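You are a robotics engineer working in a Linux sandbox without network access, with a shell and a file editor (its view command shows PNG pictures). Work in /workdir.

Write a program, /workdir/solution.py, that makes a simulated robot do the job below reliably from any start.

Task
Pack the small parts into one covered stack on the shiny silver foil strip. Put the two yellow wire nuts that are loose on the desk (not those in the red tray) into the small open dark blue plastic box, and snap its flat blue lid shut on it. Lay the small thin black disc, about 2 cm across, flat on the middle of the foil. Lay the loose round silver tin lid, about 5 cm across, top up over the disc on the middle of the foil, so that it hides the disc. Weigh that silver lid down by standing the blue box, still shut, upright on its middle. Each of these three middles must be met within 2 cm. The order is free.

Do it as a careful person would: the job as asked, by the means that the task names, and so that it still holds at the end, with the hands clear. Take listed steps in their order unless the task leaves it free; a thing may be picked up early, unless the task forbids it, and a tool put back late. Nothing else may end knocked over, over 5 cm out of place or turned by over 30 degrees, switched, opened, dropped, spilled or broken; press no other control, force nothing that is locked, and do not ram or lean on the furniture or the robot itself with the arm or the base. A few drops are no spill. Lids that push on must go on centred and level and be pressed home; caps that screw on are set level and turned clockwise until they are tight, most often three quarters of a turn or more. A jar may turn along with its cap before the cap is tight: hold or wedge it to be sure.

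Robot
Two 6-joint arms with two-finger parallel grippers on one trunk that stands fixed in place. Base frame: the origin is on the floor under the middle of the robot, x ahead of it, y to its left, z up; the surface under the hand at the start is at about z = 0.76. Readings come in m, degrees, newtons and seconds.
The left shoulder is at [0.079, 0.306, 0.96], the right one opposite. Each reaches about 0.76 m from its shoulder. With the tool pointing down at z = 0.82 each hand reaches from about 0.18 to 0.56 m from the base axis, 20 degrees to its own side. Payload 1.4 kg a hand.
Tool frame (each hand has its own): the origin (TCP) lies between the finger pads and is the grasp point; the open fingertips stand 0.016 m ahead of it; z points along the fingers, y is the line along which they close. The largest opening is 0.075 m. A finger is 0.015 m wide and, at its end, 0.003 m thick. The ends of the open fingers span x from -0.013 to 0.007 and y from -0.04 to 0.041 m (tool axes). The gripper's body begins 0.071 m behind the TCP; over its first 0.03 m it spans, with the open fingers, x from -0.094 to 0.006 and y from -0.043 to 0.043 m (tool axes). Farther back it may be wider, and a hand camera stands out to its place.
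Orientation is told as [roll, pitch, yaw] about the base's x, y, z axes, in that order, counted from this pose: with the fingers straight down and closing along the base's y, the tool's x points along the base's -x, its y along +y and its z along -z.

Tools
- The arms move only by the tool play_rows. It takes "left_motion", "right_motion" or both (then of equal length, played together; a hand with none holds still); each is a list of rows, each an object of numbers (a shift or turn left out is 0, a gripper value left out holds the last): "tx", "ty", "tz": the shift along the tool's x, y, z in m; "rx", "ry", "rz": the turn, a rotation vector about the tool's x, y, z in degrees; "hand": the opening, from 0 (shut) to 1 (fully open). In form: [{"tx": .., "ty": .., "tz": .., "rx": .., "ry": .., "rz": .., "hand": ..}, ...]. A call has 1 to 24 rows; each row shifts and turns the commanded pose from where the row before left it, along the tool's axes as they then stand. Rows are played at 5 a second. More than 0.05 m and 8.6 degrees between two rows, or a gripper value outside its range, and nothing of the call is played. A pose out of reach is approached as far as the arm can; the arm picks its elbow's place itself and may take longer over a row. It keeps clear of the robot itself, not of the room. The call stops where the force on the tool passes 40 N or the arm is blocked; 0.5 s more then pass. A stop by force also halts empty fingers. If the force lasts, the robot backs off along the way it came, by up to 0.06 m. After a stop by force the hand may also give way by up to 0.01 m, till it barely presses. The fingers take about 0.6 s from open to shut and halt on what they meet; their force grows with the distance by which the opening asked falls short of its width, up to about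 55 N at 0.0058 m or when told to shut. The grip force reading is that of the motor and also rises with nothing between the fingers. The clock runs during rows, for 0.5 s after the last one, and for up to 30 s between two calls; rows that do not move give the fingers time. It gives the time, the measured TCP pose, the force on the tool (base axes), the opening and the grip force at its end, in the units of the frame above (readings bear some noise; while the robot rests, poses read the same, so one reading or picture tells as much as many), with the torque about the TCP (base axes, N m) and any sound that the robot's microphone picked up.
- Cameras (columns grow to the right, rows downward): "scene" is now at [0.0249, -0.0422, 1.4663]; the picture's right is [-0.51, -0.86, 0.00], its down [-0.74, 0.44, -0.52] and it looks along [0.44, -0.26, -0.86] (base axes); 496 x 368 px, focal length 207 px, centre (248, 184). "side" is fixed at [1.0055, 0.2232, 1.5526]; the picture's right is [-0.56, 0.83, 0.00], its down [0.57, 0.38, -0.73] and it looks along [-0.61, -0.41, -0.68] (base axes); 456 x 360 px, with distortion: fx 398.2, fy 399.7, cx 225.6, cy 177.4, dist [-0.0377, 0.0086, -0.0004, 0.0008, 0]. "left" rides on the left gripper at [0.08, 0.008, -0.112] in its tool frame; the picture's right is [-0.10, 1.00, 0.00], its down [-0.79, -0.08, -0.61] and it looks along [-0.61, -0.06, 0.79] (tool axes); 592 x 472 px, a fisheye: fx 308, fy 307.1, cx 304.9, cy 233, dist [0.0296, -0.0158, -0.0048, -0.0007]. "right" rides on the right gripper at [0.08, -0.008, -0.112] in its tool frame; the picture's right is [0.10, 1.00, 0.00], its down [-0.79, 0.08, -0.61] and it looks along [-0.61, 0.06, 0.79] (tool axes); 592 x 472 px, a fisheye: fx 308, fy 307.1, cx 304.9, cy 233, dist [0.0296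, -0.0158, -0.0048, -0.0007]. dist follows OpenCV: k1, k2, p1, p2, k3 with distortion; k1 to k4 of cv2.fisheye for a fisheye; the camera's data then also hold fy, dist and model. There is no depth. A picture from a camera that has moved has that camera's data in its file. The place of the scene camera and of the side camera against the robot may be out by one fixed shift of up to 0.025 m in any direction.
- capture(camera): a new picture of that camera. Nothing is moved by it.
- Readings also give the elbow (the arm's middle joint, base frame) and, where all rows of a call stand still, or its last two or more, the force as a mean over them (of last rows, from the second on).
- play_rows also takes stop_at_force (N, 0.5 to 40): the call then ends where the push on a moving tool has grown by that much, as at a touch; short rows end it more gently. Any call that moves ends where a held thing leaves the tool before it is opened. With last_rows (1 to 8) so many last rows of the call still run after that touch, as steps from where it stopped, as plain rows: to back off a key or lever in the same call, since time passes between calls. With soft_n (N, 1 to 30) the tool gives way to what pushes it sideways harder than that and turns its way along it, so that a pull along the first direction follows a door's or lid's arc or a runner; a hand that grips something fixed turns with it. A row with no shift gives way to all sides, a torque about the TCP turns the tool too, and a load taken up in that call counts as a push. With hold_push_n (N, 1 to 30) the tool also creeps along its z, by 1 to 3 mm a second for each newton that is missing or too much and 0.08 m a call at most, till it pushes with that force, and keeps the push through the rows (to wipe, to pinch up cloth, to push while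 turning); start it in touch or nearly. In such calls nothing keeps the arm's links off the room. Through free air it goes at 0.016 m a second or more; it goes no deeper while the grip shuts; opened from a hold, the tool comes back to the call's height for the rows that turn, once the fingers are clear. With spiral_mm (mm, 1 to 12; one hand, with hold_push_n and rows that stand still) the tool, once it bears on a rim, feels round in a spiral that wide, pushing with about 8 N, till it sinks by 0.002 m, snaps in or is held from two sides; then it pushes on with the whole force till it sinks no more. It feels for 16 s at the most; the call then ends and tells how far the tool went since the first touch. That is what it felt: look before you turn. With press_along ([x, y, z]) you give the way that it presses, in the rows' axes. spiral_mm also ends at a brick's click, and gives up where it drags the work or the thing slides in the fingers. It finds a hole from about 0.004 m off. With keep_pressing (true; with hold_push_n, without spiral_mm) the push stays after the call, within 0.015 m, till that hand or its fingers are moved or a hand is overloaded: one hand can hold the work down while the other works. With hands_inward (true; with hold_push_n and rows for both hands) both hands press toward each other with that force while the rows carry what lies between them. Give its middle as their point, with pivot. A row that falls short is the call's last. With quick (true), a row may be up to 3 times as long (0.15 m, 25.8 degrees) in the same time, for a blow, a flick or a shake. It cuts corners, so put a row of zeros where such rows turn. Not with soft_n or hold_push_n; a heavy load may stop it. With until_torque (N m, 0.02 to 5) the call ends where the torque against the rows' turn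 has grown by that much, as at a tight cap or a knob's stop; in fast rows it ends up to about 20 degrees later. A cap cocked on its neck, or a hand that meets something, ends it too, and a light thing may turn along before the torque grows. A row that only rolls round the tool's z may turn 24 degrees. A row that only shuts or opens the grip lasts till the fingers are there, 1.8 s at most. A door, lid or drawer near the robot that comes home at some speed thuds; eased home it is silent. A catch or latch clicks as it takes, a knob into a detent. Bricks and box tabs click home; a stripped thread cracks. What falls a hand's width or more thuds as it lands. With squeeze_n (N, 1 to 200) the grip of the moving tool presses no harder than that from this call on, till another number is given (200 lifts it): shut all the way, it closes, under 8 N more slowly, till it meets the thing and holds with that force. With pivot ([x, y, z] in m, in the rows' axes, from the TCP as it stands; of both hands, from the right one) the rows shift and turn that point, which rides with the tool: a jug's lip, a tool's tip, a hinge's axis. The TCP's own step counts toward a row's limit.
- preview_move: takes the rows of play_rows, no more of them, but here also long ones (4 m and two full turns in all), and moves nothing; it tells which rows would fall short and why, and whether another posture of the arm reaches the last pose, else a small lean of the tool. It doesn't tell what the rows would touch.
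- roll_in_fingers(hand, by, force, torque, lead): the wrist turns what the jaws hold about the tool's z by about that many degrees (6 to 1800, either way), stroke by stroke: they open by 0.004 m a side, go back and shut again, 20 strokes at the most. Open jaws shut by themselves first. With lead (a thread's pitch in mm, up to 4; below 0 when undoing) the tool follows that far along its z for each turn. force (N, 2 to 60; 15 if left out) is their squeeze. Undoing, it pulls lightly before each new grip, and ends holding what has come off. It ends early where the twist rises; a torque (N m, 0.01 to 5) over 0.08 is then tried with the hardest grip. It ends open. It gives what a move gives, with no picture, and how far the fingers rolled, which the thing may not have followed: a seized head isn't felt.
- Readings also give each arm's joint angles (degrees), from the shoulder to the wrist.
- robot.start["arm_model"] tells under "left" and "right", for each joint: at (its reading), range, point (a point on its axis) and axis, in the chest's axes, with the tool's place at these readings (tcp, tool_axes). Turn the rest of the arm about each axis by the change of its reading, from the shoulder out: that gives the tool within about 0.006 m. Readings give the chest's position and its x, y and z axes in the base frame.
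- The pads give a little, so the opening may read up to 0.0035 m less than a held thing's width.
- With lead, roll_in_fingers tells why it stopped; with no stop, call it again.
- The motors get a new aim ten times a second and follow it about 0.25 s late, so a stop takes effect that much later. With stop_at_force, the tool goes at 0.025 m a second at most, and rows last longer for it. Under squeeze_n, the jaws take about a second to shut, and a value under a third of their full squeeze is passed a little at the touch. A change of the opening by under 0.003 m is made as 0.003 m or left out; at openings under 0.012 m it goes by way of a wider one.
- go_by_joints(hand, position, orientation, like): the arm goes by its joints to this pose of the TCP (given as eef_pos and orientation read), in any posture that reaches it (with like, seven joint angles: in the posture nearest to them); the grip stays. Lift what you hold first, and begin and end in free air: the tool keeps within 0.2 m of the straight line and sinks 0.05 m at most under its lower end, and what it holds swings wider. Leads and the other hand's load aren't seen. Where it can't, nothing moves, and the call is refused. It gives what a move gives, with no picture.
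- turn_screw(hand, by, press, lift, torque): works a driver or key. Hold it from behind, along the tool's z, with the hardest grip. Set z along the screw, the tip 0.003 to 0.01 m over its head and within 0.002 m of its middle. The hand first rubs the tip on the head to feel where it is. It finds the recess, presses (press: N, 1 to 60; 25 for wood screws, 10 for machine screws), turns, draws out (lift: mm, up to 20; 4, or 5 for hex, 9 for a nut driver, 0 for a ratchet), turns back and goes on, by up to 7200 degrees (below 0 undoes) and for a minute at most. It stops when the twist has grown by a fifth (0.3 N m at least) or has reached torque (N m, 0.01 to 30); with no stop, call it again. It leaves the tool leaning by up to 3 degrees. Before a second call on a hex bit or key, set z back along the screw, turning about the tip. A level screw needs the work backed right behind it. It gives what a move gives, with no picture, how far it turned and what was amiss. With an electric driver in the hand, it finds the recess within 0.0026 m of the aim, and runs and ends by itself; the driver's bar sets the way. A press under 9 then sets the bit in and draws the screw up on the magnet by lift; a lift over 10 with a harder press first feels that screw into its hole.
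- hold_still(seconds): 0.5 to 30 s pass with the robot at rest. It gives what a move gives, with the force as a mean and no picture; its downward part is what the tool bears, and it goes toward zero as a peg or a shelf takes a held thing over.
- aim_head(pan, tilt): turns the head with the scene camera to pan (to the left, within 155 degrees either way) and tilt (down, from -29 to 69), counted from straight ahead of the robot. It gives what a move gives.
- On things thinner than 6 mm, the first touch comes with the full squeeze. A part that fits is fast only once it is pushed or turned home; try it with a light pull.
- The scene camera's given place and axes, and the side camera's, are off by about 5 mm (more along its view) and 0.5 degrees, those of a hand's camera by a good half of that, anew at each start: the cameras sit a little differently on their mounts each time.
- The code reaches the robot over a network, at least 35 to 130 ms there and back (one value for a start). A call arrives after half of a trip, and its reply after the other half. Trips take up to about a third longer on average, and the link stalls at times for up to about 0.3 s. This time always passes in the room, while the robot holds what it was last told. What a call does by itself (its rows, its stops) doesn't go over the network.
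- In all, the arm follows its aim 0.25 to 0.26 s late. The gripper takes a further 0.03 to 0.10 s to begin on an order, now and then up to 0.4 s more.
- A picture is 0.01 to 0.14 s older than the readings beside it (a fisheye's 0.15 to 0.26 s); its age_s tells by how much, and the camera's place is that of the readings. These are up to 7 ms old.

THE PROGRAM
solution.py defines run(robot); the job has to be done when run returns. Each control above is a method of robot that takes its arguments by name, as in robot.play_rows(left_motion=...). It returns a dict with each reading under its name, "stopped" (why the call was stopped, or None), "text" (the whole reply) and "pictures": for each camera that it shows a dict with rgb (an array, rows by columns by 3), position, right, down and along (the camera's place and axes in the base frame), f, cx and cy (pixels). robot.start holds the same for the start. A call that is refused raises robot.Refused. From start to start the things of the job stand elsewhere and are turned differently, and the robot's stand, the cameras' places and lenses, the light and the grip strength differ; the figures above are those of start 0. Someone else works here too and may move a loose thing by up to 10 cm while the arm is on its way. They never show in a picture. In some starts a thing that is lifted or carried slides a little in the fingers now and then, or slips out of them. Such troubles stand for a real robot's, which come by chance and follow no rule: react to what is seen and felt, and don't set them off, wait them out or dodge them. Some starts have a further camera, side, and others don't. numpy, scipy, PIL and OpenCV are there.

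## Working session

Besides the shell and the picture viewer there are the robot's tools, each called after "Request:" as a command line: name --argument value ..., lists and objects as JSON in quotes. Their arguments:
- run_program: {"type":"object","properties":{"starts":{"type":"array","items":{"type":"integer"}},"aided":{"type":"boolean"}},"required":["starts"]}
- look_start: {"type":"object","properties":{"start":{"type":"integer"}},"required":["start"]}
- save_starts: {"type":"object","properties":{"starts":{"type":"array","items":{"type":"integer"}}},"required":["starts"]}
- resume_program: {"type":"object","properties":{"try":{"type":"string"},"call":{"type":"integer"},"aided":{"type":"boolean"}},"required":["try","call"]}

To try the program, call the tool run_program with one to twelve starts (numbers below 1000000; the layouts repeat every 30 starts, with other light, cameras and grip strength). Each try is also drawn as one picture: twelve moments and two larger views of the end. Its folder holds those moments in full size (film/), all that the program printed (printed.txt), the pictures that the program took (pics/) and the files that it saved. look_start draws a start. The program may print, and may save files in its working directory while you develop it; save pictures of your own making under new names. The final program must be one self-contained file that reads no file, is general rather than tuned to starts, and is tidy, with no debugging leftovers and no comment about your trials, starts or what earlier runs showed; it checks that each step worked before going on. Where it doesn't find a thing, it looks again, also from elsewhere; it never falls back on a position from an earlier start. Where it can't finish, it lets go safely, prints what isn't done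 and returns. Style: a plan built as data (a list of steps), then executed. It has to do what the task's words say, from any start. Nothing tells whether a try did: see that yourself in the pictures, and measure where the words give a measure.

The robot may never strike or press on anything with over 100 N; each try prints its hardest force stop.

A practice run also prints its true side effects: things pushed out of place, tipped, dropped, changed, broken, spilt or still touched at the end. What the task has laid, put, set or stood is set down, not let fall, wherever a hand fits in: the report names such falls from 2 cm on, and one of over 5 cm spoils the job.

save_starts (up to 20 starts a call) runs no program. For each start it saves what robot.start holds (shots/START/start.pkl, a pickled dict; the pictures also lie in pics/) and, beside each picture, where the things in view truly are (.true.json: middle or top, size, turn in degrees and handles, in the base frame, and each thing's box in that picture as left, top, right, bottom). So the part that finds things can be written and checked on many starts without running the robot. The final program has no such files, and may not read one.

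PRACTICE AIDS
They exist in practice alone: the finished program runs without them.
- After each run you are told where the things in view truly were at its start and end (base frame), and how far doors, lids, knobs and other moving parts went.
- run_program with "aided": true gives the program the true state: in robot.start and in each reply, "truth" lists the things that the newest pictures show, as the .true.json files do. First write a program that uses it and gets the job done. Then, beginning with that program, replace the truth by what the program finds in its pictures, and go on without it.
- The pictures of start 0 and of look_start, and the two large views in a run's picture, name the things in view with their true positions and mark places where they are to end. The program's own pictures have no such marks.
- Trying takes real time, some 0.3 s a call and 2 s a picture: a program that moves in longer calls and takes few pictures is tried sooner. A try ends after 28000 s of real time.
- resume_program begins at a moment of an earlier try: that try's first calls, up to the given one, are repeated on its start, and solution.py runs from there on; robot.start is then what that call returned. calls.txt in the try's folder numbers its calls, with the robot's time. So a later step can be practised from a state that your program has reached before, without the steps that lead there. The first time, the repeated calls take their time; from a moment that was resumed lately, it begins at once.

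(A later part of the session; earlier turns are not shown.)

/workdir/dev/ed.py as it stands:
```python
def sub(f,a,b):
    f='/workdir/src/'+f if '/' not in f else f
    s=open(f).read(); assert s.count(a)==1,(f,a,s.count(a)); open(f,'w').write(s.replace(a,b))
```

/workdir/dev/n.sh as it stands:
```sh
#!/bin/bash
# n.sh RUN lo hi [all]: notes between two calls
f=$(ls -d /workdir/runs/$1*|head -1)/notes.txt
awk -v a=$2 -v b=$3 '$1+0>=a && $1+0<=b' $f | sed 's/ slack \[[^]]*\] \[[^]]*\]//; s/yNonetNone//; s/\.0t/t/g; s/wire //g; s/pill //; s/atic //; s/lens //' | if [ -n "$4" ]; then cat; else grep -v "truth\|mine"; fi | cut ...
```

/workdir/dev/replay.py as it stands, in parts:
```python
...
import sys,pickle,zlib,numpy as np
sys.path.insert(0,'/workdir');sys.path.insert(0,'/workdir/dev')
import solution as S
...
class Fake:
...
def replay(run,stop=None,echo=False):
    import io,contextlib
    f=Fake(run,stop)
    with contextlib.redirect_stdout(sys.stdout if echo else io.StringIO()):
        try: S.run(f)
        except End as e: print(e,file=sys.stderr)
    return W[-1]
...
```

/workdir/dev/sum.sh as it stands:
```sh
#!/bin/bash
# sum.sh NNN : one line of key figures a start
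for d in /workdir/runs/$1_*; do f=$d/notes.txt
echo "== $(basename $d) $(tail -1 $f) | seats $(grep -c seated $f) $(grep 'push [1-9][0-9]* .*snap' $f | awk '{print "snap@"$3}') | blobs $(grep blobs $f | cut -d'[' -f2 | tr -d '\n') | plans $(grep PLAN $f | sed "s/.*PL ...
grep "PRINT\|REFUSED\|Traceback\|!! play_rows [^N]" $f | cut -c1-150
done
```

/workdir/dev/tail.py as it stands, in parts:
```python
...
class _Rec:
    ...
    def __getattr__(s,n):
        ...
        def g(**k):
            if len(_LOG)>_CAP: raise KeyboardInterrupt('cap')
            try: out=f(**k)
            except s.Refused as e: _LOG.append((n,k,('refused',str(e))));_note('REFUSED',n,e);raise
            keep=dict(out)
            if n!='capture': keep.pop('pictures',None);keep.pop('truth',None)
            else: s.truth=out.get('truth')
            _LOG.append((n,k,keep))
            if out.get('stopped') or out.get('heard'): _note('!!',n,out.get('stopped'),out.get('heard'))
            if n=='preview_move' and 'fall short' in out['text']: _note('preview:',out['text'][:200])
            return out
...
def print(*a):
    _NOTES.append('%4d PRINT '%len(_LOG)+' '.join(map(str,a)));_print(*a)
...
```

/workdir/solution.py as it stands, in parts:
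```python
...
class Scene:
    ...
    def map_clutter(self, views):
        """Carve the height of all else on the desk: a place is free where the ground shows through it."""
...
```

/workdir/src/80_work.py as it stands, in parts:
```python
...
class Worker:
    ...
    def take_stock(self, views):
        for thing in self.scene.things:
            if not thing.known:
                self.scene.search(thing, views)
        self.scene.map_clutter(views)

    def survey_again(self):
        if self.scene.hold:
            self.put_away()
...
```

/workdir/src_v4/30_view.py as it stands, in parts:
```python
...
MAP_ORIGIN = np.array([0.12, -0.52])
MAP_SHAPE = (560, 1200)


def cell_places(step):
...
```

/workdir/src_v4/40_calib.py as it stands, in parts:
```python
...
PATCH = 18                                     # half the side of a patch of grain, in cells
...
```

```bash
cd /workdir; ls -la runs/021_start16 runs/021_start18 runs/021_start20 runs/020_start10 | head -50; dev/sum.sh 021 2>/dev/null; df -h /workdir | tail -1; free -m
```

```text
runs/020_start10:
total 108
drwxr-xr-x  4 agent agent  4096 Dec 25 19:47 .
drwxr-xr-x 55 agent agent  4096 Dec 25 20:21 ..
drwxr-xr-x  2 agent agent 12288 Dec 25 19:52 .link
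drwxr-xr-x  2 agent agent  4096 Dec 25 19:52 pics
-rw-r--r--  1 agent agent     0 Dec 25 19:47 printed.txt
-rw-r--r--  1 agent agent 84009 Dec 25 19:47 solution.py

runs/021_start16:
total 108
drwxr-xr-x  4 agent agent  4096 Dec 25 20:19 .
drwxr-xr-x 55 agent agent  4096 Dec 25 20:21 ..
drwxr-xr-x  2 agent agent 12288 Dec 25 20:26 .link
drwxr-xr-x  2 agent agent  4096 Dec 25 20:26 pics
-rw-r--r--  1 agent agent     0 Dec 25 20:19 printed.txt
-rw-r--r--  1 agent agent 85033 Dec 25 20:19 solution.py

runs/021_start18:
total 108
drwxr-xr-x  4 agent agent  4096 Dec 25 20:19 .
drwxr-xr-x 55 agent agent  4096 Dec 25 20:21 ..
drwxr-xr-x  2 agent agent 12288 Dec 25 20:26 .link
drwxr-xr-x  2 agent agent  4096 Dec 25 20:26 pics
-rw-r--r--  1 agent agent     0 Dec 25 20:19 printed.txt
-rw-r--r--  1 agent agent 85033 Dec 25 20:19 solution.py

runs/021_start20:
total 100
drwxr-xr-x  4 agent agent  4096 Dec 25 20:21 .
drwxr-xr-x 55 agent agent  4096 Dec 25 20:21 ..
drwxr-xr-x  2 agent agent  4096 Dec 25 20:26 .link
drwxr-xr-x  2 agent agent  4096 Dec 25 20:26 pics
-rw-r--r--  1 agent agent     0 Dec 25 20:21 printed.txt
-rw-r--r--  1 agent agent 85033 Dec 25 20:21 solution.py
== 021_start12  229 real 1169 cpu 78 | seats 1 snap@16 | blobs 164]338] | plans n:r12(0.8) n:r24(1.6) lid:r0(0.4) disc:r0(0.4) tin:r-12(1.9) box:r0(0.3) 
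== 021_start13  228 real 1216 cpu 79 | seats 1 snap@16 | blobs 88]111 122] | plans n:l0(0.0) n:r0(0.0) lid:r0(0.1) disc:r0(0.5) tin:r0(1.3) box:r0(0.0) 
== 021_start14  224 real 1191 cpu 113 | seats 1 snap@16 | blobs 88]111 118] | plans n:l0(0.0) n:r0(0.0) lid:r0(0.4) disc:r0(0.5) tin:r-12(1.9) box:r0(0.3) 
== 021_start15  223 real 1182 cpu 99 | seats 1 snap@16 | blobs 105]118  86] | plans n:r0(0.0) n:l0(0.0) lid:l0(0.2) disc:l0(0.0) tin:l0(1.2) box:l0(0.3) 
== 021_start16  | seats   | blobs  | plans 
== 021_start17  226 real 1162 cpu 82 | seats 1 snap@16 | blobs 181]  0 176 108] | plans n:r0(0.0) n:r36(7.2) n:r0(0.0) lid:r0(0.1) disc:r0(0.0) tin:r0(0.1) box:r0(0.0) 
  76 PRINT Setback: the first wire nut has moved
== 021_start18  | seats   | blobs  | plans 
== 021_start19  233 real 1195 cpu 89 | seats 1 snap@16 | blobs 89]90  0 87] | plans n:l0(0.0) n:l12(0.8) lid:r0(0.3) disc:l0(0.0) disc:l0(0.0) tin:l0(1.2) box:l0(0.2) 
 159 PRINT Setback: the black disc has moved
== 021_start20  | seats   | blobs  | plans 
== 021_start21  224 real 1157 cpu 79 | seats 1 snap@16 | blobs 85]115  77] | plans n:l0(0.0) n:l0(0.0) lid:l0(0.2) disc:l0(0.0) tin:l0(1.1) box:l0(0.3) 
/dev/vda        252G  4.2G   77G   6% /
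               total        used        free      shared  buff/cache   available
Mem:            3984         350        3613          13         244        3634
Swap:              0           0           0
```

```bash
cd /workdir && for s in 021_start16 021_start18 021_start20 020_start10; do echo $s $(ls runs/$s/pics | wc -l) $(ls runs/$s/pics | tail -2); ls -la --time-style=full-iso runs/$s/pics | tail -2; done; ls -la --time-style=full-iso runs/021_start17/pics | sed -n '4p;40p;$p'; nproc
```

```text
021_start16 74 201_left.json 201_left.png
-rw-r--r-- 1 agent agent    277 1970-01-01 00:00:00.000000000 +0000 201_left.json
-rw-r--r-- 1 agent agent 329196 1970-01-01 00:00:00.000000000 +0000 201_left.png
021_start18 74 201_left.json 201_left.png
-rw-r--r-- 1 agent agent    278 1970-01-01 00:00:00.000000000 +0000 201_left.json
-rw-r--r-- 1 agent agent 394508 1970-01-01 00:00:00.000000000 +0000 201_left.png
021_start20 62 133_left.json 133_left.png
-rw-r--r-- 1 agent agent    278 1970-01-01 00:00:00.000000000 +0000 133_left.json
-rw-r--r-- 1 agent agent 389736 1970-01-01 00:00:00.000000000 +0000 133_left.png
020_start10 74 196_left.json 196_left.png
-rw-r--r-- 1 agent agent    278 1970-01-01 00:00:00.000000000 +0000 196_left.json
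-rw-r--r-- 1 agent agent 353822 1970-01-01 00:00:00.000000000 +0000 196_left.png
-rw-r--r-- 1 agent agent    277 1970-01-01 00:00:00.000000000 +0000 000_left.json
-rw-r--r-- 1 agent agent    276 1970-01-01 00:00:00.000000000 +0000 057_left.json
-rw-r--r-- 1 agent agent 335093 1970-01-01 00:00:00.000000000 +0000 259_right.png
2
```

```bash
cd /workdir && grep -n "\.rgb\|\.colour\b\|\.grain\|\.bare\|\.masks" src/*.py | cut -c1-170; grep real runs/019*/notes.txt runs/020*/notes.txt | cut -c1-80
```

```text
src/30_view.py:42:        self.arm, self.rgb, self.opening = arm, picture["rgb"], arm.width
src/30_view.py:52:        self.grain = self.bare = None
src/30_view.py:96:        pixels = np.mgrid[:self.rgb.shape[0], :self.rgb.shape[1]][::-1].transpose(1, 2, 0)
src/30_view.py:108:        height, width = self.rgb.shape[:2]
src/30_view.py:124:        smooth = blur(self.rgb.astype(np.float32), 1.0)
src/30_view.py:127:        self.colour = smooth * (grey[1] / grey)
src/30_view.py:151:        self.masks = {name: mask.astype(np.uint8) for name, mask in masks.items()}
src/30_view.py:154:        return self.masks[colour] & (1 - self.hidden)
src/30_view.py:159:        ground = sample(self.masks["ground"], self.project(at_height(places, PLATE_TOP)), cv2.INTER_NEAREST)
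src/30_view.py:169:        shade = sample(np.log(self.rgb.sum(2, dtype=np.float32) + 20), pixels, cv2.INTER_CUBIC) * bare
src/30_view.py:171:        self.grain, self.bare = (fine - coarse) * bare, bare.astype(np.uint8)
src/40_calib.py:37:    shared = cv2.blur((first.bare * second.bare).astype(np.float32), (2 * PATCH, 2 * PATCH))
src/40_calib.py:42:                second.grain[i - outer:i + outer + 1, j - outer:j + outer + 1],
src/40_calib.py:43:                first.grain[i - PATCH:i + PATCH + 1, j - PATCH:j + PATCH + 1], cv2.TM_CCOEFF_NORMED))
src/40_calib.py:76:        overlap = [int((view.bare[::8, ::8] & other.bare[::8, ::8]).sum()) for other in among]
src/40_calib.py:139:        return sum(view.grain for view in views) / np.maximum(sum(view.bare for view in views), 1)
src/50_things.py:88:    lines = sample(view.colour, pixels[:, None] + offsets[:, None] * outward[:, None])
src/50_things.py:127:    filled = np.mean([marked(view.masks[name], inside).mean() for name in shape.colours])
src/60_scene.py:138:        return support > DESK or marked(view.masks["wood"], around).mean() > 0.3
src/60_scene.py:192:            through = cv2.dilate(mask, disk(3)) | view.masks["ground"]
src/85_place.py:160:        yellow = sample(view.masks["warm"], view.project(apply(box.pose, places)), cv2.INTER_NEAREST)
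runs/019_start0/notes.txt: 561 real 919 cpu 126
runs/019_start1/notes.txt: 232 real 365 cpu 36
runs/019_start3/notes.txt: 223 real 378 cpu 37
runs/019_start5/notes.txt: 221 real 360 cpu 36
runs/020_start11/notes.txt: 239 real 1059 cpu 89
runs/020_start12/notes.txt: 351 real 1409 cpu 107
runs/020_start13/notes.txt: 156 real 221 cpu 29
runs/020_start2/notes.txt: 230 real 1037 cpu 90
runs/020_start4/notes.txt: 226 real 1010 cpu 92
runs/020_start6/notes.txt: 354 real 1425 cpu 105
runs/020_start7/notes.txt: 220 real 995 cpu 88
runs/020_start8/notes.txt: 247 real 1128 cpu 93
runs/020_start9/notes.txt: 233 real 1072 cpu 98
```

```bash
cd /workdir && cat > /tmp/e2.py <<'E'
import sys; sys.path.insert(0,'/workdir/dev')
from ed import sub
sub('30_view.py','''        self.colour = smooth * (grey[1] / grey)
''','''        self.colour = np.uint16(smooth * (COLOUR_STEPS * grey[1] / grey))
''')
sub('30_view.py','''MAP_SHAPE = (560, 1200)
''','''MAP_SHAPE = (560, 1200)
COLOUR_STEPS = 64                              # kept of each level of a smoothed picture
''')
sub('30_view.py','''        self.grain, self.bare = (fine - coarse) * bare, bare.astype(np.uint8)
''','''        self.grain, self.bare = np.float16((fine - coarse) * bare), bare.astype(np.uint8)

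    def forget_colours(self):
        """Save memory once the picture serves the calibration alone."""
        self.colour = self.masks = None
''')
sub('50_things.py','''outward[:, None])
    fall''','''outward[:, None]) / COLOUR_STEPS
    fall''')
sub('40_calib.py','''                second.grain[i - outer:i + outer + 1, j - outer:j + outer + 1],
                first.grain[i - PATCH:i + PATCH + 1, j - PATCH:j + PATCH + 1], cv2.TM_CCOEFF_NORMED))
''','''                np.float32(second.grain[i - outer:i + outer + 1, j - outer:j + outer + 1]),
                np.float32(first.grain[i - PATCH:i + PATCH + 1, j - PATCH:j + PATCH + 1]), cv2.TM_CCOEFF_NORMED))
''')
sub('80_work.py','''        self.scene.map_clutter(views)
''','''        self.scene.map_clutter(views)
        for view in views:
            view.forget_colours()
''')
sub('/workdir/dev/tail.py','''            else: s.truth=out.get('truth')
''','''            else: s.truth=out.get('truth')
''')
E
python3 /tmp/e2.py && ./mk.sh dev/tail.py && python3 - <<'E'
import resource,sys
sys.path.insert(0,'/workdir/dev')
import replay as R
import solution as S
f=R.Fake('runs/021_start17')
print('after load',resource.getrusage(0).ru_maxrss//1024)
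del f
R.replay('runs/021_start17')
print('end',resource.getrusage(0).ru_maxrss//1024)
print('\n'.join(n[:150] for n in S._NOTES if 'stock' in n or 'PLAN' in n))
E
grep "stock\|PLAN" runs/021_start17/notes.txt | cut -c1-150
```

```text
1819 solution.py
after load 172
end 310
  70 stock [('blue box', '[321 -101]'), ('blue lid', '[242 -212]'), ('tin lid', '[290 -21]'), ('black disc', '[328 33]'), ('first wire nut', '[410 -13
  73 PLAN first wire nut Inside ('right', '[410 -130 770][30 0]', 0.011, 0.0)
  78 PLAN first wire nut Inside ('right', '[454 -211 774][-45 36]', 0.011, 7.2)
 103 PLAN second wire nut Inside ('right', '[434 -88 770][30 0]', 0.011, 0.0)
 129 PLAN blue lid SnapOn ('right', '[242 -212 760][45 0]', 0.032, 0.1)
  70 stock [('blue box', '[321 -101]'), ('blue lid', '[242 -212]'), ('tin lid', '[290 -21]'), ('black disc', '[328 33]'), ('first wire nut', '[410 -13
  73 PLAN first wire nut Inside ('right', '[410 -130 770][30 0]', 0.011, 0.0)
  78 PLAN first wire nut Inside ('right', '[454 -211 774][-45 36]', 0.011, 7.2)
 103 PLAN second wire nut Inside ('right', '[434 -88 770][30 0]', 0.011, 0.0)
 129 PLAN blue lid SnapOn ('right', '[242 -212 760][45 0]', 0.032, 0.1)
 156 PLAN black disc OnTop ('right', '[328 33 761][45 0]', 0.022, 0.0)
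 181 PLAN tin lid Over ('right', '[291 -21 761][75 0]', 0.051, 0.1)
 205 PLAN blue box OnTop ('right', '[320 -102 784][45 0]', 0.032, 0.0)diverged at 152: play_rows for hold_still
```

```bash
cd /workdir && (nohup sh -c 'while true; do echo $(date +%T) $(free -m | sed -n 2p) $(ps -eo rss,comm --sort=-rss | sed -n 2,3p | tr "\n" " "); sleep 30; done' > /tmp/mem.log 2>&1 &) ; echo started
```

```text
started
```

Request:
run_program --starts '[10,16,18,20,22,23,24,25]' --aided true

```text
start 10: the program ran to its end; ended at 343 s after 231 calls; force stops 0; side effects: none; picture: runs/022_start10/film.png
truly, at the start (base frame, m): yellow wire nut middle [0.366, 0.146, 0.769], turned 103.0 degrees; blue pill box middle [0.382, -0.061, 0.781], turned -90.0 degrees; yellow wire nut middle [0.333, 0.087, 0.769], turned 119.0 degrees; lens cap middle [0.334, 0.169, 0.763], turned 178.0 degrees; antistatic bag middle [0.234, -0.14, 0.767], its own corners [[0.213, -0.066, 0.761], [0.217, -0.214, 0.76], [0.254, -0.212, 0.771], [0.25, -0.067, 0.774]], 100% lying open; wide screw tin lid middle [0.22, -0.01, 0.765], turned -90.0 degrees; blue pill box lid middle [0.32, -0.18, 0.763], turned -90.0 degrees; black patch cable middle [0.433, 0.291, 0.763]; loyalty card middle [0.474, 0.064, 0.76], turned -101.0 degrees; desk display middle [0.516, 0.245, 0.81], turned -34.0 degrees; plastic vial middle [0.513, 0.159, 0.764], turned -86.0 degrees; screw bag middle [0.495, -0.111, 0.765], its own corners [[0.448, -0.125, 0.765], [0.509, -0.158, 0.764], [0.54, -0.099, 0.765], [0.481, -0.067, 0.766]], 100% lying open; white dimmer knob middle [0.542, -0.024, 0.814], turned to -0.0 degrees (shut 0.0, open 300.0); white dimmer middle [0.542, -0.024, 0.793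], turned -82.0 degrees; patch cable plug middle [0.561, 0.171, 0.763], turned 86.0 degrees; narrow screw tin lid middle [0.25, 0.45, 0.793], turned -90.0 degrees
truly, at the end (base frame, m): yellow wire nut middle [0.248, -0.13, 0.783], turned -1.0 degrees; blue pill box middle [0.236, -0.141, 0.791], turned -136.0 degrees; yellow wire nut middle [0.237, -0.141, 0.779], turned 128.0 degrees; lens cap middle [0.231, -0.132, 0.764], turned 174.0 degrees; antistatic bag middle [0.237, -0.138, 0.762], its own corners [[0.214, -0.065, 0.767], [0.217, -0.212, 0.764], [0.256, -0.211, 0.766], [0.253, -0.065, 0.767]], 100% lying open; wide screw tin lid middle [0.236, -0.14, 0.765], turned -90.0 degrees; narrow screw tin lid middle [0.25, 0.45, 0.793], turned -90.0 degrees; narrow screw tin middle [0.25, 0.45, 0.777], turned -90.0 degrees; wide screw tin middle [0.336, 0.437, 0.779], turned 99.0 degrees; black patch cable middle [0.433, 0.291, 0.763]; extension cord middle [0.47, -0.403, 0.764]; patch cable plug middle [0.441, 0.525, 0.763], turned 165.0 degrees; blue pill box lid middle [0.236, -0.141, 0.815], turned -136.0 degrees; desk display middle [0.516, 0.245, 0.81], turned -34.0 degrees; extension cord middle [0.51, -0.266, 0.766]; extension cord socket middle [0.542, -0.493, 0.772], turned 20.0 degrees
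truly, parts that move: white dimmer knob turns from 0 (shut) to 300 (open) degrees: -0 at the start, -0 to -0 on the way, -0 at the end; clamp strap slides from 2 (shut) to 0 (open) mm: 0.1 at the start, 0.1 to 0.1 on the way, 0.1 at the end; second plate screw turns from 1080 (shut) to 0 (open) degrees: 1080 at the start, 1080 to 1080 on the way, 1080 at the end; near clamp screw turns from 720 (shut) to 0 (open) degrees: 0 at the start, 0 to 0 on the way, 0 at the end; first plate screw turns from 1080 (shut) to 0 (open) degrees: 1080 at the start, 1080 to 1080 on the way, 1080 at the end

start 16: the program ran to its end; ended at 352 s after 236 calls; force stops 0; side effects: none; picture: runs/022_start16/film.png
truly, at the start (base frame, m): yellow wire nut middle [0.279, 0.209, 0.769], turned 123.0 degrees; blue pill box middle [0.35, -0.076, 0.781], turned -90.0 degrees; yellow wire nut middle [0.306, -0.031, 0.769], turned -7.0 degrees; lens cap middle [0.311, 0.15, 0.763], turned -94.0 degrees; antistatic bag middle [0.234, -0.14, 0.767], its own corners [[0.213, -0.066, 0.761], [0.217, -0.214, 0.76], [0.254, -0.212, 0.771], [0.25, -0.067, 0.774]], 100% lying open; wide screw tin lid middle [0.22, -0.01, 0.765], turned -90.0 degrees; blue pill box lid middle [0.32, -0.18, 0.763], turned -90.0 degrees; loyalty card middle [0.474, 0.064, 0.76], turned -101.0 degrees; screw bag middle [0.495, -0.111, 0.765], its own corners [[0.448, -0.125, 0.765], [0.509, -0.158, 0.764], [0.54, -0.099, 0.765], [0.481, -0.067, 0.766]], 100% lying open; wide screw tin middle [0.258, 0.314, 0.779], turned 130.0 degrees; mounting screw middle [0.493, -0.103, 0.763], turned 6.0 degrees; mounting screw middle [0.497, -0.113, 0.763], turned 13.0 degrees; mounting screw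 middle [0.502, -0.122, 0.762], turned 18.0 degrees; plastic vial middle [0.513, 0.158, 0.764], turned -86.0 degrees; black patch cable middle [0.433, 0.291, 0.763]; white dimmer knob middle [0.542, -0.024, 0.814], turned to -0.0 degrees (shut 0.0, open 300.0)
truly, at the end (base frame, m): yellow wire nut middle [0.242, -0.131, 0.783], turned 4.0 degrees; blue pill box middle [0.236, -0.136, 0.791], turned -136.0 degrees; yellow wire nut middle [0.225, -0.146, 0.783], turned -4.0 degrees; lens cap middle [0.244, -0.134, 0.764], turned -109.0 degrees; antistatic bag middle [0.235, -0.142, 0.762], its own corners [[0.213, -0.068, 0.765], [0.213, -0.215, 0.765], [0.252, -0.215, 0.766], [0.252, -0.068, 0.765]], 100% lying open; wide screw tin lid middle [0.235, -0.138, 0.765], turned -120.0 degrees; narrow screw tin lid middle [0.25, 0.45, 0.793], turned -90.0 degrees; narrow screw tin middle [0.25, 0.45, 0.777], turned -90.0 degrees; wide screw tin middle [0.258, 0.314, 0.779], turned 130.0 degrees; black patch cable middle [0.433, 0.291, 0.763]; extension cord middle [0.47, -0.403, 0.764]; patch cable plug middle [0.441, 0.525, 0.763], turned 165.0 degrees; blue pill box lid middle [0.236, -0.136, 0.815], turned -136.0 degrees; desk display middle [0.516, 0.245, 0.81], turned -34.0 degrees; extension cord middle [0.51, -0.266, 0.766]; extension cord socket middle [0.542, -0.494, 0.772], turned 20.0 degrees
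truly, parts that move: white dimmer knob turns from 0 (shut) to 300 (open) degrees: -0 at the start, -0 to -0 on the way, -0 at the end; second plate screw turns from 1080 (shut) to 0 (open) degrees: 1080 at the start, 1080 to 1080 on the way, 1080 at the end; near clamp screw turns from 720 (shut) to 0 (open) degrees: 0 at the start, 0 to 0 on the way, 0 at the end; first plate screw turns from 1080 (shut) to 0 (open) degrees: 1080 at the start, 1080 to 1080 on the way, 1080 at the end; clamp strap slides from 2 (shut) to 0 (open) mm: 0.1 at the start, 0.1 to 0.1 on the way, 0.1 at the end
Setback: the first wire nut has moved

start 18: the program ran to its end; ended at 439 s after 332 calls; force stops 0; side effects: none; picture: runs/022_start18/film.png
truly, at the start (base frame, m): yellow wire nut middle [0.299, 0.12, 0.769], turned -27.0 degrees; blue pill box middle [0.335, -0.021, 0.781], turned -90.0 degrees; yellow wire nut middle [0.314, 0.055, 0.769], turned -18.0 degrees; lens cap middle [0.301, 0.182, 0.763], turned 76.0 degrees; antistatic bag middle [0.234, -0.09, 0.767], its own corners [[0.213, -0.016, 0.761], [0.217, -0.164, 0.76], [0.254, -0.162, 0.771], [0.25, -0.017, 0.774]], 100% lying open; wide screw tin lid middle [0.22, 0.04, 0.765], turned -90.0 degrees; wide screw tin middle [0.277, 0.286, 0.779], turned -151.0 degrees; blue pill box lid middle [0.32, -0.13, 0.763], turned -90.0 degrees; black patch cable middle [0.433, 0.341, 0.763]; desk display middle [0.516, 0.295, 0.81], turned -34.0 degrees; plastic vial middle [0.513, 0.209, 0.764], turned -86.0 degrees; loyalty card middle [0.474, 0.114, 0.76], turned -101.0 degrees; screw bag middle [0.495, -0.061, 0.765], its own corners [[0.448, -0.075, 0.765], [0.509, -0.108, 0.764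], [0.54, -0.049, 0.765], [0.481, -0.017, 0.766]], 100% lying open; patch cable plug middle [0.561, 0.221, 0.763], turned 86.0 degrees; narrow screw tin lid middle [0.25, 0.5, 0.793], turned -90.0 degrees; white dimmer knob middle [0.542, 0.026, 0.814], turned to -0.0 degrees (shut 0.0, open 300.0)
truly, at the end (base frame, m): yellow wire nut middle [0.235, -0.059, 0.783], turned -31.0 degrees; blue pill box middle [0.235, -0.083, 0.791], turned -75.0 degrees; yellow wire nut middle [0.225, -0.062, 0.783], turned -29.0 degrees; lens cap middle [0.227, -0.078, 0.764], turned -59.0 degrees; antistatic bag middle [0.231, -0.084, 0.762], its own corners [[0.211, -0.009, 0.765], [0.208, -0.156, 0.765], [0.247, -0.157, 0.766], [0.25, -0.011, 0.766]], 100% lying open; wide screw tin lid middle [0.235, -0.084, 0.765], turned 169.0 degrees; narrow screw tin lid middle [0.25, 0.5, 0.793], turned -90.0 degrees; narrow screw tin middle [0.25, 0.5, 0.777], turned -90.0 degrees; wide screw tin middle [0.277, 0.286, 0.779], turned -151.0 degrees; black patch cable middle [0.433, 0.341, 0.763]; extension cord middle [0.47, -0.353, 0.764]; patch cable plug middle [0.441, 0.575, 0.763], turned 165.0 degrees; desk display middle [0.516, 0.295, 0.81], turned -34.0 degrees; extension cord socket middle [0.542, -0.443, 0.772], turned 20.0 degrees; blue pill box lid middle [0.235, -0.083, 0.815], turned -75.0 degrees; string light bundle middle [0.496, -0.612, 0.782], turned -78.0 degrees
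truly, parts that move: white dimmer knob turns from 0 (shut) to 300 (open) degrees: -0 at the start, -0 to -0 on the way, -0 at the end; clamp strap slides from 2 (shut) to 0 (open) mm: 0.1 at the start, 0.1 to 0.1 on the way, 0.1 at the end; near clamp screw turns from 720 (shut) to 0 (open) degrees: 0 at the start, 0 to 0 on the way, 0 at the end; second plate screw turns from 1080 (shut) to 0 (open) degrees: 1080 at the start, 1080 to 1080 on the way, 1080 at the end; first plate screw turns from 1080 (shut) to 0 (open) degrees: 1080 at the start, 1080 to 1080 on the way, 1080 at the end
Setback: the hand has met something on its way down
Setback: the hand has met something on its way down
Setback: the black disc has moved

start 20: the program ran to its end; ended at 350 s after 234 calls; force stops 0; side effects: none; picture: runs/022_start20/film.png
truly, at the start (base frame, m): yellow wire nut middle [0.258, 0.184, 0.769], turned -99.0 degrees; blue pill box middle [0.345, -0.033, 0.781], turned -90.0 degrees; yellow wire nut middle [0.246, 0.048, 0.769], turned 177.0 degrees; lens cap middle [0.293, -0.067, 0.763], turned 70.0 degrees; antistatic bag middle [0.234, -0.14, 0.767], its own corners [[0.213, -0.066, 0.761], [0.217, -0.214, 0.76], [0.254, -0.212, 0.771], [0.25, -0.067, 0.774]], 100% lying open; wide screw tin lid middle [0.22, -0.01, 0.765], turned -90.0 degrees; blue pill box lid middle [0.32, -0.18, 0.763], turned -90.0 degrees; wide screw tin middle [0.306, 0.365, 0.779], turned -176.0 degrees; black patch cable middle [0.433, 0.291, 0.763]; desk display middle [0.516, 0.245, 0.81], turned -34.0 degrees; loyalty card middle [0.474, 0.064, 0.76], turned -101.0 degrees; plastic vial middle [0.513, 0.158, 0.764], turned -86.0 degrees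; narrow screw tin lid middle [0.25, 0.45, 0.793], turned -90.0 degrees; patch cable plug middle [0.561, 0.171, 0.763], turned 86.0 degrees; narrow screw tin middle [0.25, 0.45, 0.777], turned -90.0 degrees; screw bag middle [0.495, -0.111, 0.765], its own corners [[0.448, -0.125, 0.765], [0.509, -0.158, 0.764], [0.54, -0.099, 0.765], [0.481, -0.067, 0.766]], 100% lying open
truly, at the end (base frame, m): yellow wire nut middle [0.224, -0.132, 0.783], turned -85.0 degrees; blue pill box middle [0.236, -0.135, 0.791], turned -14.0 degrees; yellow wire nut middle [0.25, -0.139, 0.783], turned -138.0 degrees; lens cap middle [0.234, -0.136, 0.764], turned 107.0 degrees; antistatic bag middle [0.236, -0.139, 0.762], its own corners [[0.212, -0.067, 0.765], [0.218, -0.213, 0.764], [0.256, -0.212, 0.767], [0.251, -0.065, 0.765]], 100% lying open; wide screw tin lid middle [0.234, -0.135, 0.765], turned -120.0 degrees; narrow screw tin lid middle [0.25, 0.45, 0.793], turned -90.0 degrees; narrow screw tin middle [0.25, 0.45, 0.777], turned -90.0 degrees; wide screw tin middle [0.306, 0.365, 0.779], turned -176.0 degrees; extension cord middle [0.47, -0.403, 0.764]; black patch cable middle [0.433, 0.291, 0.763]; patch cable plug middle [0.441, 0.525, 0.763], turned 165.0 degrees; blue pill box lid middle [0.236, -0.135, 0.815], turned -15.0 degrees; extension cord middle [0.51, -0.266, 0.766]; extension cord socket middle [0.542, -0.494, 0.772], turned 20.0 degrees; desk display middle [0.516, 0.245, 0.81], turned -34.0 degrees
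truly, parts that move: clamp strap slides from 2 (shut) to 0 (open) mm: 0.1 at the start, 0.1 to 0.1 on the way, 0.1 at the end; white dimmer knob turns from 0 (shut) to 300 (open) degrees: -0 at the start, -0 to -0 on the way, -0 at the end; near clamp screw turns from 720 (shut) to 0 (open) degrees: 0 at the start, 0 to 0 on the way, 0 at the end; first plate screw turns from 1080 (shut) to 0 (open) degrees: 1080 at the start, 1080 to 1080 on the way, 1080 at the end; second plate screw turns from 1080 (shut) to 0 (open) degrees: 1080 at the start, 1080 to 1080 on the way, 1080 at the end

start 22: the program ran to its end; ended at 324 s after 227 calls; force stops 0; side effects: none; picture: runs/022_start22/film.png
truly, at the start (base frame, m): yellow wire nut middle [0.277, 0.181, 0.769], turned -165.0 degrees; blue pill box middle [0.316, -0.047, 0.781], turned -90.0 degrees; yellow wire nut middle [0.233, 0.067, 0.769], turned 151.0 degrees; lens cap middle [0.314, 0.18, 0.763], turned 84.0 degrees; antistatic bag middle [0.234, -0.14, 0.767], its own corners [[0.213, -0.066, 0.761], [0.217, -0.214, 0.76], [0.254, -0.212, 0.771], [0.25, -0.067, 0.774]], 100% lying open; wide screw tin lid middle [0.22, -0.01, 0.765], turned -90.0 degrees; blue pill box lid middle [0.32, -0.18, 0.763], turned -90.0 degrees; wide screw tin middle [0.21, 0.295, 0.779], turned 30.0 degrees; black patch cable middle [0.433, 0.291, 0.763]; desk display middle [0.516, 0.245, 0.81], turned -34.0 degrees; loyalty card middle [0.474, 0.064, 0.76], turned -101.0 degrees; plastic vial middle [0.513, 0.158, 0.764], turned -86.0 degrees; screw bag middle [0.495, -0.111, 0.765], its own corners [[0.448, -0.125, 0.765], [0.509, -0.158, 0.764], [0.54, -0.099, 0.765], [0.481, -0.067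, 0.766]], 100% lying open; narrow screw tin lid middle [0.25, 0.45, 0.793], turned -90.0 degrees; white dimmer knob middle [0.542, -0.024, 0.814], turned to -0.0 degrees (shut 0.0, open 300.0); narrow screw tin middle [0.25, 0.45, 0.777], turned -90.0 degrees
truly, at the end (base frame, m): blue pill box middle [0.236, -0.136, 0.791], turned -135.0 degrees; lens cap middle [0.235, -0.139, 0.764], turned 85.0 degrees; antistatic bag middle [0.234, -0.141, 0.762], its own corners [[0.211, -0.068, 0.766], [0.214, -0.215, 0.764], [0.253, -0.214, 0.767], [0.25, -0.068, 0.765]], 100% lying open; wide screw tin lid middle [0.235, -0.138, 0.765], turned -75.0 degrees; narrow screw tin lid middle [0.25, 0.45, 0.793], turned -90.0 degrees; narrow screw tin middle [0.25, 0.45, 0.777], turned -90.0 degrees; wide screw tin middle [0.21, 0.295, 0.779], turned 30.0 degrees; black patch cable middle [0.433, 0.291, 0.763]; extension cord middle [0.47, -0.403, 0.764]; patch cable plug middle [0.441, 0.525, 0.763], turned 165.0 degrees; blue pill box lid middle [0.236, -0.136, 0.815], turned -135.0 degrees; desk display middle [0.516, 0.245, 0.81], turned -34.0 degrees; extension cord middle [0.51, -0.266, 0.766]; extension cord socket middle [0.542, -0.494, 0.772], turned 20.0 degrees; long screwdriver middle [0.574, -0.17, 0.771], turned 67.0 degrees; string light bundle middle [0.496, -0.662, 0.782], turned -78.0 degrees
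truly, parts that move: white dimmer knob turns from 0 (shut) to 300 (open) degrees: -0 at the start, -0 to -0 on the way, -0 at the end; clamp strap slides from 2 (shut) to 0 (open) mm: 0.1 at the start, 0.1 to 0.1 on the way, 0.1 at the end; second plate screw turns from 1080 (shut) to 0 (open) degrees: 1080 at the start, 1080 to 1080 on the way, 1080 at the end; near clamp screw turns from 720 (shut) to 0 (open) degrees: 0 at the start, 0 to 0 on the way, 0 at the end; first plate screw turns from 1080 (shut) to 0 (open) degrees: 1080 at the start, 1080 to 1080 on the way, 1080 at the end; far clamp screw turns from 720 (shut) to 0 (open) degrees: 0 at the start, 0 to 0 on the way, 0 at the end

start 23: the program ran to its end; ended at 309 s after 224 calls; force stops 0; side effects: none; picture: runs/022_start23/film.png
truly, at the start (base frame, m): yellow wire nut middle [0.285, 0.035, 0.769], turned 48.0 degrees; blue pill box middle [0.375, -0.059, 0.781], turned -90.0 degrees; yellow wire nut middle [0.315, 0.157, 0.769], turned -48.0 degrees; lens cap middle [0.288, 0.121, 0.763], turned -179.0 degrees; antistatic bag middle [0.234, -0.14, 0.767], its own corners [[0.213, -0.066, 0.761], [0.217, -0.214, 0.76], [0.254, -0.212, 0.771], [0.25, -0.067, 0.774]], 100% lying open; wide screw tin lid middle [0.22, -0.01, 0.765], turned -90.0 degrees; blue pill box lid middle [0.32, -0.18, 0.763], turned -90.0 degrees; wide screw tin middle [0.351, 0.332, 0.779], turned 175.0 degrees; black patch cable middle [0.433, 0.291, 0.763]; screw bag middle [0.495, -0.111, 0.765], its own corners [[0.448, -0.125, 0.765], [0.509, -0.158, 0.764], [0.54, -0.099, 0.765], [0.481, -0.067, 0.766]], 100% lying open; mounting screw middle [0.493, -0.103, 0.763], turned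 6.0 degrees; mounting screw middle [0.497, -0.113, 0.763], turned 13.0 degrees; mounting screw middle [0.502, -0.122, 0.762], turned 18.0 degrees; desk display middle [0.516, 0.245, 0.81], turned -34.0 degrees; loyalty card middle [0.474, 0.064, 0.76], turned -101.0 degrees; white dimmer knob middle [0.542, -0.024, 0.814], turned to -0.0 degrees (shut 0.0, open 300.0)
truly, at the end (base frame, m): yellow wire nut middle [0.225, -0.145, 0.783], turned 34.0 degrees; blue pill box middle [0.234, -0.132, 0.791], turned -136.0 degrees; yellow wire nut middle [0.246, -0.122, 0.783], turned -153.0 degrees; lens cap middle [0.232, -0.135, 0.764], turned 92.0 degrees; antistatic bag middle [0.232, -0.137, 0.762], its own corners [[0.207, -0.065, 0.766], [0.214, -0.212, 0.764], [0.253, -0.21, 0.767], [0.246, -0.063, 0.765]], 100% lying open; wide screw tin lid middle [0.233, -0.133, 0.765], turned -89.0 degrees; narrow screw tin lid middle [0.25, 0.45, 0.793], turned -90.0 degrees; narrow screw tin middle [0.25, 0.45, 0.777], turned -90.0 degrees; wide screw tin middle [0.351, 0.332, 0.779], turned 175.0 degrees; black patch cable middle [0.433, 0.291, 0.763]; patch cable plug middle [0.441, 0.525, 0.763], turned 165.0 degrees; extension cord middle [0.47, -0.403, 0.764]; blue pill box lid middle [0.234, -0.132, 0.815], turned -136.0 degrees; desk display middle [0.516, 0.245, 0.81], turned -34.0 degrees; extension cord middle [0.51, -0.266, 0.766]; extension cord socket middle [0.542, -0.494, 0.772], turned 20.0 degrees
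truly, parts that move: white dimmer knob turns from 0 (shut) to 300 (open) degrees: -0 at the start, -0 to -0 on the way, -0 at the end; clamp strap slides from 2 (shut) to 0 (open) mm: 0.1 at the start, 0.1 to 0.1 on the way, 0.1 at the end; second plate screw turns from 1080 (shut) to 0 (open) degrees: 1080 at the start, 1080 to 1080 on the way, 1080 at the end; near clamp screw turns from 720 (shut) to 0 (open) degrees: 0 at the start, 0 to 0 on the way, 0 at the end; first plate screw turns from 1080 (shut) to 0 (open) degrees: 1080 at the start, 1080 to 1080 on the way, 1080 at the end; far clamp screw turns from 720 (shut) to 0 (open) degrees: 0 at the start, 0 to 0 on the way, 0 at the end

start 24: the program ran to its end; ended at 312 s after 220 calls; force stops 0; side effects: none; picture: runs/022_start24/film.png
truly, at the start (base frame, m): yellow wire nut middle [0.239, 0.171, 0.769], turned -32.0 degrees; blue pill box middle [0.318, -0.041, 0.781], turned -90.0 degrees; yellow wire nut middle [0.362, 0.017, 0.769], turned 45.0 degrees; lens cap middle [0.285, 0.116, 0.763], turned -78.0 degrees; antistatic bag middle [0.234, -0.14, 0.767], its own corners [[0.213, -0.066, 0.761], [0.217, -0.214, 0.76], [0.254, -0.212, 0.771], [0.25, -0.067, 0.774]], 100% lying open; wide screw tin lid middle [0.22, -0.01, 0.765], turned -90.0 degrees; blue pill box lid middle [0.32, -0.18, 0.763], turned -90.0 degrees; screw bag middle [0.495, -0.111, 0.765], its own corners [[0.448, -0.125, 0.765], [0.509, -0.158, 0.764], [0.54, -0.099, 0.765], [0.481, -0.067, 0.766]], 100% lying open; mounting screw middle [0.502, -0.122, 0.762], turned 18.0 degrees; black patch cable middle [0.433, 0.291, 0.763]; wide screw tin middle [0.311, 0.372, 0.779], turned -109.0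 degrees; white dimmer knob middle [0.542, -0.024, 0.814], turned to -0.0 degrees (shut 0.0, open 300.0); white dimmer middle [0.542, -0.024, 0.793], turned -82.0 degrees; loyalty card middle [0.474, 0.064, 0.76], turned -101.0 degrees; desk display middle [0.516, 0.245, 0.81], turned -34.0 degrees; clamp strap middle [0.552, -0.091, 0.785], slid to 0.0001 (shut 0.002, open 0.0)
truly, at the end (base frame, m): yellow wire nut middle [0.243, -0.123, 0.783], turned -142.0 degrees; blue pill box middle [0.234, -0.132, 0.791], turned -133.0 degrees; yellow wire nut middle [0.223, -0.143, 0.783], turned -30.0 degrees; lens cap middle [0.231, -0.14, 0.764], turned -92.0 degrees; antistatic bag middle [0.233, -0.142, 0.762], its own corners [[0.207, -0.07, 0.766], [0.216, -0.217, 0.765], [0.255, -0.214, 0.766], [0.246, -0.068, 0.765]], 100% lying open; wide screw tin lid middle [0.234, -0.135, 0.765], turned -75.0 degrees; narrow screw tin lid middle [0.25, 0.45, 0.793], turned -90.0 degrees; narrow screw tin middle [0.25, 0.45, 0.777], turned -90.0 degrees; wide screw tin middle [0.311, 0.372, 0.779], turned -109.0 degrees; extension cord middle [0.47, -0.403, 0.764]; black patch cable middle [0.433, 0.291, 0.763]; patch cable plug middle [0.441, 0.525, 0.763], turned 165.0 degrees; blue pill box lid middle [0.234, -0.132, 0.815], turned -133.0 degrees; extension cord middle [0.51, -0.266, 0.766]; extension cord socket middle [0.542, -0.493, 0.772], turned 20.0 degrees; desk display middle [0.516, 0.245, 0.81], turned -34.0 degrees
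truly, parts that move: white dimmer knob turns from 0 (shut) to 300 (open) degrees: -0 at the start, -0 to -0 on the way, -0 at the end; clamp strap slides from 2 (shut) to 0 (open) mm: 0.1 at the start, 0.1 to 0.1 on the way, 0.1 at the end; second plate screw turns from 1080 (shut) to 0 (open) degrees: 1080 at the start, 1080 to 1080 on the way, 1080 at the end; near clamp screw turns from 720 (shut) to 0 (open) degrees: 0 at the start, 0 to 0 on the way, 0 at the end; first plate screw turns from 1080 (shut) to 0 (open) degrees: 1080 at the start, 1080 to 1080 on the way, 1080 at the end

start 25: the program ran to its end; ended at 318 s after 229 calls; force stops 0; side effects: none; picture: runs/022_start25/film.png
truly, at the start (base frame, m): yellow wire nut middle [0.326, 0.087, 0.769], turned -168.0 degrees; blue pill box middle [0.361, -0.063, 0.781], turned -90.0 degrees; yellow wire nut middle [0.297, 0.113, 0.769], turned -122.0 degrees; lens cap middle [0.251, 0.101, 0.763], turned 106.0 degrees; antistatic bag middle [0.234, -0.14, 0.767], its own corners [[0.213, -0.066, 0.761], [0.217, -0.214, 0.76], [0.254, -0.212, 0.771], [0.25, -0.067, 0.774]], 100% lying open; wide screw tin lid middle [0.22, -0.01, 0.765], turned -90.0 degrees; blue pill box lid middle [0.32, -0.18, 0.763], turned -90.0 degrees; loyalty card middle [0.474, 0.064, 0.76], turned -101.0 degrees; screw bag middle [0.495, -0.111, 0.765], its own corners [[0.448, -0.125, 0.765], [0.509, -0.158, 0.764], [0.54, -0.099, 0.765], [0.481, -0.067, 0.766]], 100% lying open; mounting screw middle [0.497, -0.113, 0.763], turned 13.0 degrees; mounting screw middle [0.502, -0.122, 0.762], turned 18.0 degrees; wide screw tin middle [0.359, 0.323, 0.779], turned -178.0 degrees; plastic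 vial middle [0.513, 0.158, 0.764], turned -86.0 degrees; white dimmer knob middle [0.542, -0.024, 0.814], turned to -0.0 degrees (shut 0.0, open 300.0); black patch cable middle [0.433, 0.291, 0.763]; desk display middle [0.516, 0.245, 0.81], turned -34.0 degrees
truly, at the end (base frame, m): yellow wire nut middle [0.224, -0.141, 0.783], turned 100.0 degrees; blue pill box middle [0.233, -0.129, 0.791], turned -135.0 degrees; yellow wire nut middle [0.245, -0.119, 0.783], turned 170.0 degrees; lens cap middle [0.233, -0.132, 0.764], turned 62.0 degrees; antistatic bag middle [0.233, -0.135, 0.762], its own corners [[0.21, -0.062, 0.766], [0.213, -0.208, 0.765], [0.252, -0.208, 0.767], [0.249, -0.061, 0.765]], 100% lying open; wide screw tin lid middle [0.233, -0.131, 0.765], turned -89.0 degrees; narrow screw tin lid middle [0.25, 0.45, 0.793], turned -90.0 degrees; narrow screw tin middle [0.25, 0.45, 0.777], turned -90.0 degrees; wide screw tin middle [0.359, 0.323, 0.779], turned -178.0 degrees; extension cord middle [0.47, -0.403, 0.764]; black patch cable middle [0.433, 0.291, 0.763]; patch cable plug middle [0.441, 0.525, 0.763], turned 165.0 degrees; blue pill box lid middle [0.233, -0.129, 0.815], turned -135.0 degrees; extension cord middle [0.51, -0.266, 0.766]; desk display middle [0.516, 0.245, 0.81], turned -34.0 degrees; extension cord socket middle [0.542, -0.494, 0.772], turned 20.0 degrees
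truly, parts that move: white dimmer knob turns from 0 (shut) to 300 (open) degrees: -0 at the start, -0 to -0 on the way, -0 at the end; clamp strap slides from 2 (shut) to 0 (open) mm: 0.1 at the start, 0.1 to 0.1 on the way, 0.1 at the end; second plate screw turns from 1080 (shut) to 0 (open) degrees: 1080 at the start, 1080 to 1080 on the way, 1080 at the end; near clamp screw turns from 720 (shut) to 0 (open) degrees: 0 at the start, 0 to 0 on the way, 0 at the end; first plate screw turns from 1080 (shut) to 0 (open) degrees: 1080 at the start, 1080 to 1080 on the way, 1080 at the end
```

```bash
cd /workdir; awk 'NR%3==0' /tmp/mem.log | cut -c1-110 | head -12; dev/sum.sh 022; dev/n.sh 022_start22 96 160 a | grep -i "truth\|blobs" | cut -c1-200 | tail -8;  dev/n.sh 022_start22 215 230 a | grep -i "truth" | cut -c1-250
```

```text
20:45:55 Mem: 3984 338 3392 13 477 3646 13976 process_api 13288 python3.13
20:47:26 Mem: 3984 1052 2655 13 502 2932 189576 python3.13 163444 python3.13
20:48:56 Mem: 3984 1861 1858 13 490 2122 299956 python3.13 276484 python3.13
20:50:26 Mem: 3984 2288 1455 13 467 1696 300216 python3.13 300116 python3.13
20:51:56 Mem: 3984 2315 1465 13 430 1669 301196 python3.13 301072 python3.13
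20:53:26 Mem: 3984 2318 1489 13 403 1666 301896 python3.13 301620 python3.13
20:54:56 Mem: 3984 2337 1493 13 380 1647 303656 python3.13 303596 python3.13
20:56:26 Mem: 3984 1418 2327 13 467 2566 313160 python3.13 311636 python3.13
20:57:56 Mem: 3984 587 3187 13 438 3397 310560 python3.13 15520 python3.13
20:59:26 Mem: 3984 587 3338 13 287 3397 319192 python3.13 15528 python3.13
21:00:56 Mem: 3984 615 3392 13 202 3369 331696 python3.13 15532 python3.13
21:02:26 Mem: 3984 371 3605 13 235 3612 15536 python3.13 14956 process_api
== 022_start10  231 real 637 cpu 41 | seats 1 snap@16 | blobs 88]292] | plans n:l0(0.0) n:r0(0.3) lid:r0(0.4) disc:l0(0.0) tin:r-12(1.9) box:r0(0.3) 
== 022_start16  236 real 595 cpu 39 | seats 1 snap@16 | blobs 110]93 90] | plans n:r0(0.4) n:r0(0.0) n:l0(0.0) lid:r0(0.4) disc:l0(0.0) tin:l0(1.3) box:r0(0.3) 
  77 PRINT Setback: the first wire nut has moved
== 022_start18  332 real 906 cpu 48 | seats 1 snap@16 | blobs 107]220] | plans n:r0(0.0) n:r12(0.8) lid:r0(0.3) disc:l0(0.0) tin:l0(1.3) tin OnDesk:l0(0.1) tin OnDesk:l0(0.3) tin OnDesk:l0(0.4) disc:l0(0.1) disc:l0(0.1) tin:l0(0.2) box:l0(0.2) 
 221 PRINT Setback: the hand has met something on its way down
 229 PRINT Setback: the hand has met something on its way down
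 256 PRINT Setback: the black disc has moved
== 022_start20  234 real 586 cpu 39 | seats 1 snap@16 | blobs 96] 7 89 95] | plans n:l0(0.0) n:l0(0.0) lid:r0(0.4) disc:r0(0.2) tin:l-12(2.4) box:l0(0.2) 
== 022_start22  227 real 598 cpu 39 | seats 1 snap@16 | blobs 91]112  93] | plans n:l0(0.0) n:l0(0.0) lid:r0(0.4) disc:l0(0.0) tin:r0(1.2) box:r0(0.3) 
== 022_start23  224 real 585 cpu 39 | seats 1 snap@16 | blobs 96]  6   0 109 122] | plans n:l0(0.0) n:r0(0.0) lid:r0(0.4) disc:r0(0.4) tin:r-12(1.9) box:r0(0.3) 
== 022_start24  220 real 609 cpu 39 | seats 1 snap@16 | blobs 92]19  1 90 95] | plans n:l0(0.0) n:l0(0.1) lid:r0(0.4) disc:r0(0.0) tin:r0(1.2) box:r0(0.2) 
== 022_start25  229 real 543 cpu 36 | seats 1 snap@16 | blobs   1   0 107]  0   4 110 120] | plans n:r0(0.5) n:r12(0.8) lid:r0(0.4) disc:r0(0.2) tin:r-12(1.9) box:r0(0.3) 
 103      truth box[316 -47 781]y-90t0 nut[233 67 769]y151t0 cap[314 180 763]y84t0 bag[234 -140 767]  tin lid[220 -10 765]y-90t0  box lid[320 -180 763]y-90t0
 111      truth nut[317 -35 773]y136t0 box[316 -47 781]y-90t0 nut[316 -79 822]y122t1 cap[314 180 763]y84t0 bag[234 -140 767]  tin lid[220 -10 765]y-90t0  box lid[320 -180 763]y-90t0
 124      truth nut[317 -35 773]y136t0 box[316 -47 781]y-90t0 nut[316 -61 773]y122t0 cap[314 180 763]y84t0 bag[234 -140 767]  tin lid[220 -10 765]y-90t0  box lid[320 -180 763]y-90t0
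 124 blobs [112  93]
 132      truth nut[317 -35 773]y136t0 box[316 -47 781]y-90t0 nut[316 -61 773]y122t0 cap[314 180 763]y84t0 bag[234 -140 767]  tin lid[220 -10 765]y-90t0  box lid[320 -180 763]y-90t0
 140      truth nut[317 -35 773]y136t0 box[316 -47 781]y-90t0 nut[316 -61 773]y122t0 cap[314 180 763]y84t0 bag[234 -140 767]  tin lid[220 -10 765]y-90t0  box lid[288 0 816]y-60t0
 152      truth nut[317 -35 773]y136t0 box[316 -47 781]y-90t0 nut[317 -61 773]y122t0 cap[314 180 763]y84t0 bag[234 -140 767]  tin lid[220 -10 765]y-90t0  box lid[316 -47 805]y-90t0
 159      truth box[316 -47 781]y-90t0 cap[314 180 763]y84t0 bag[234 -140 767]  tin lid[220 -10 765]y-90t0  box lid[316 -47 805]y-90t0
 218      truth box[273 -98 819]y-135t0 cap[235 -139 764]y84t1 bag[234 -141 762]  tin lid[236 -137 765]y-75t1  box lid[273 -98 843]y-135t0
 226      truth box[236 -136 791]y-135t0 cap[235 -139 764]y85t1 bag[234 -141 762]  tin lid[235 -138 765]y-75t0  box lid[236 -136 815]y-135t0
```

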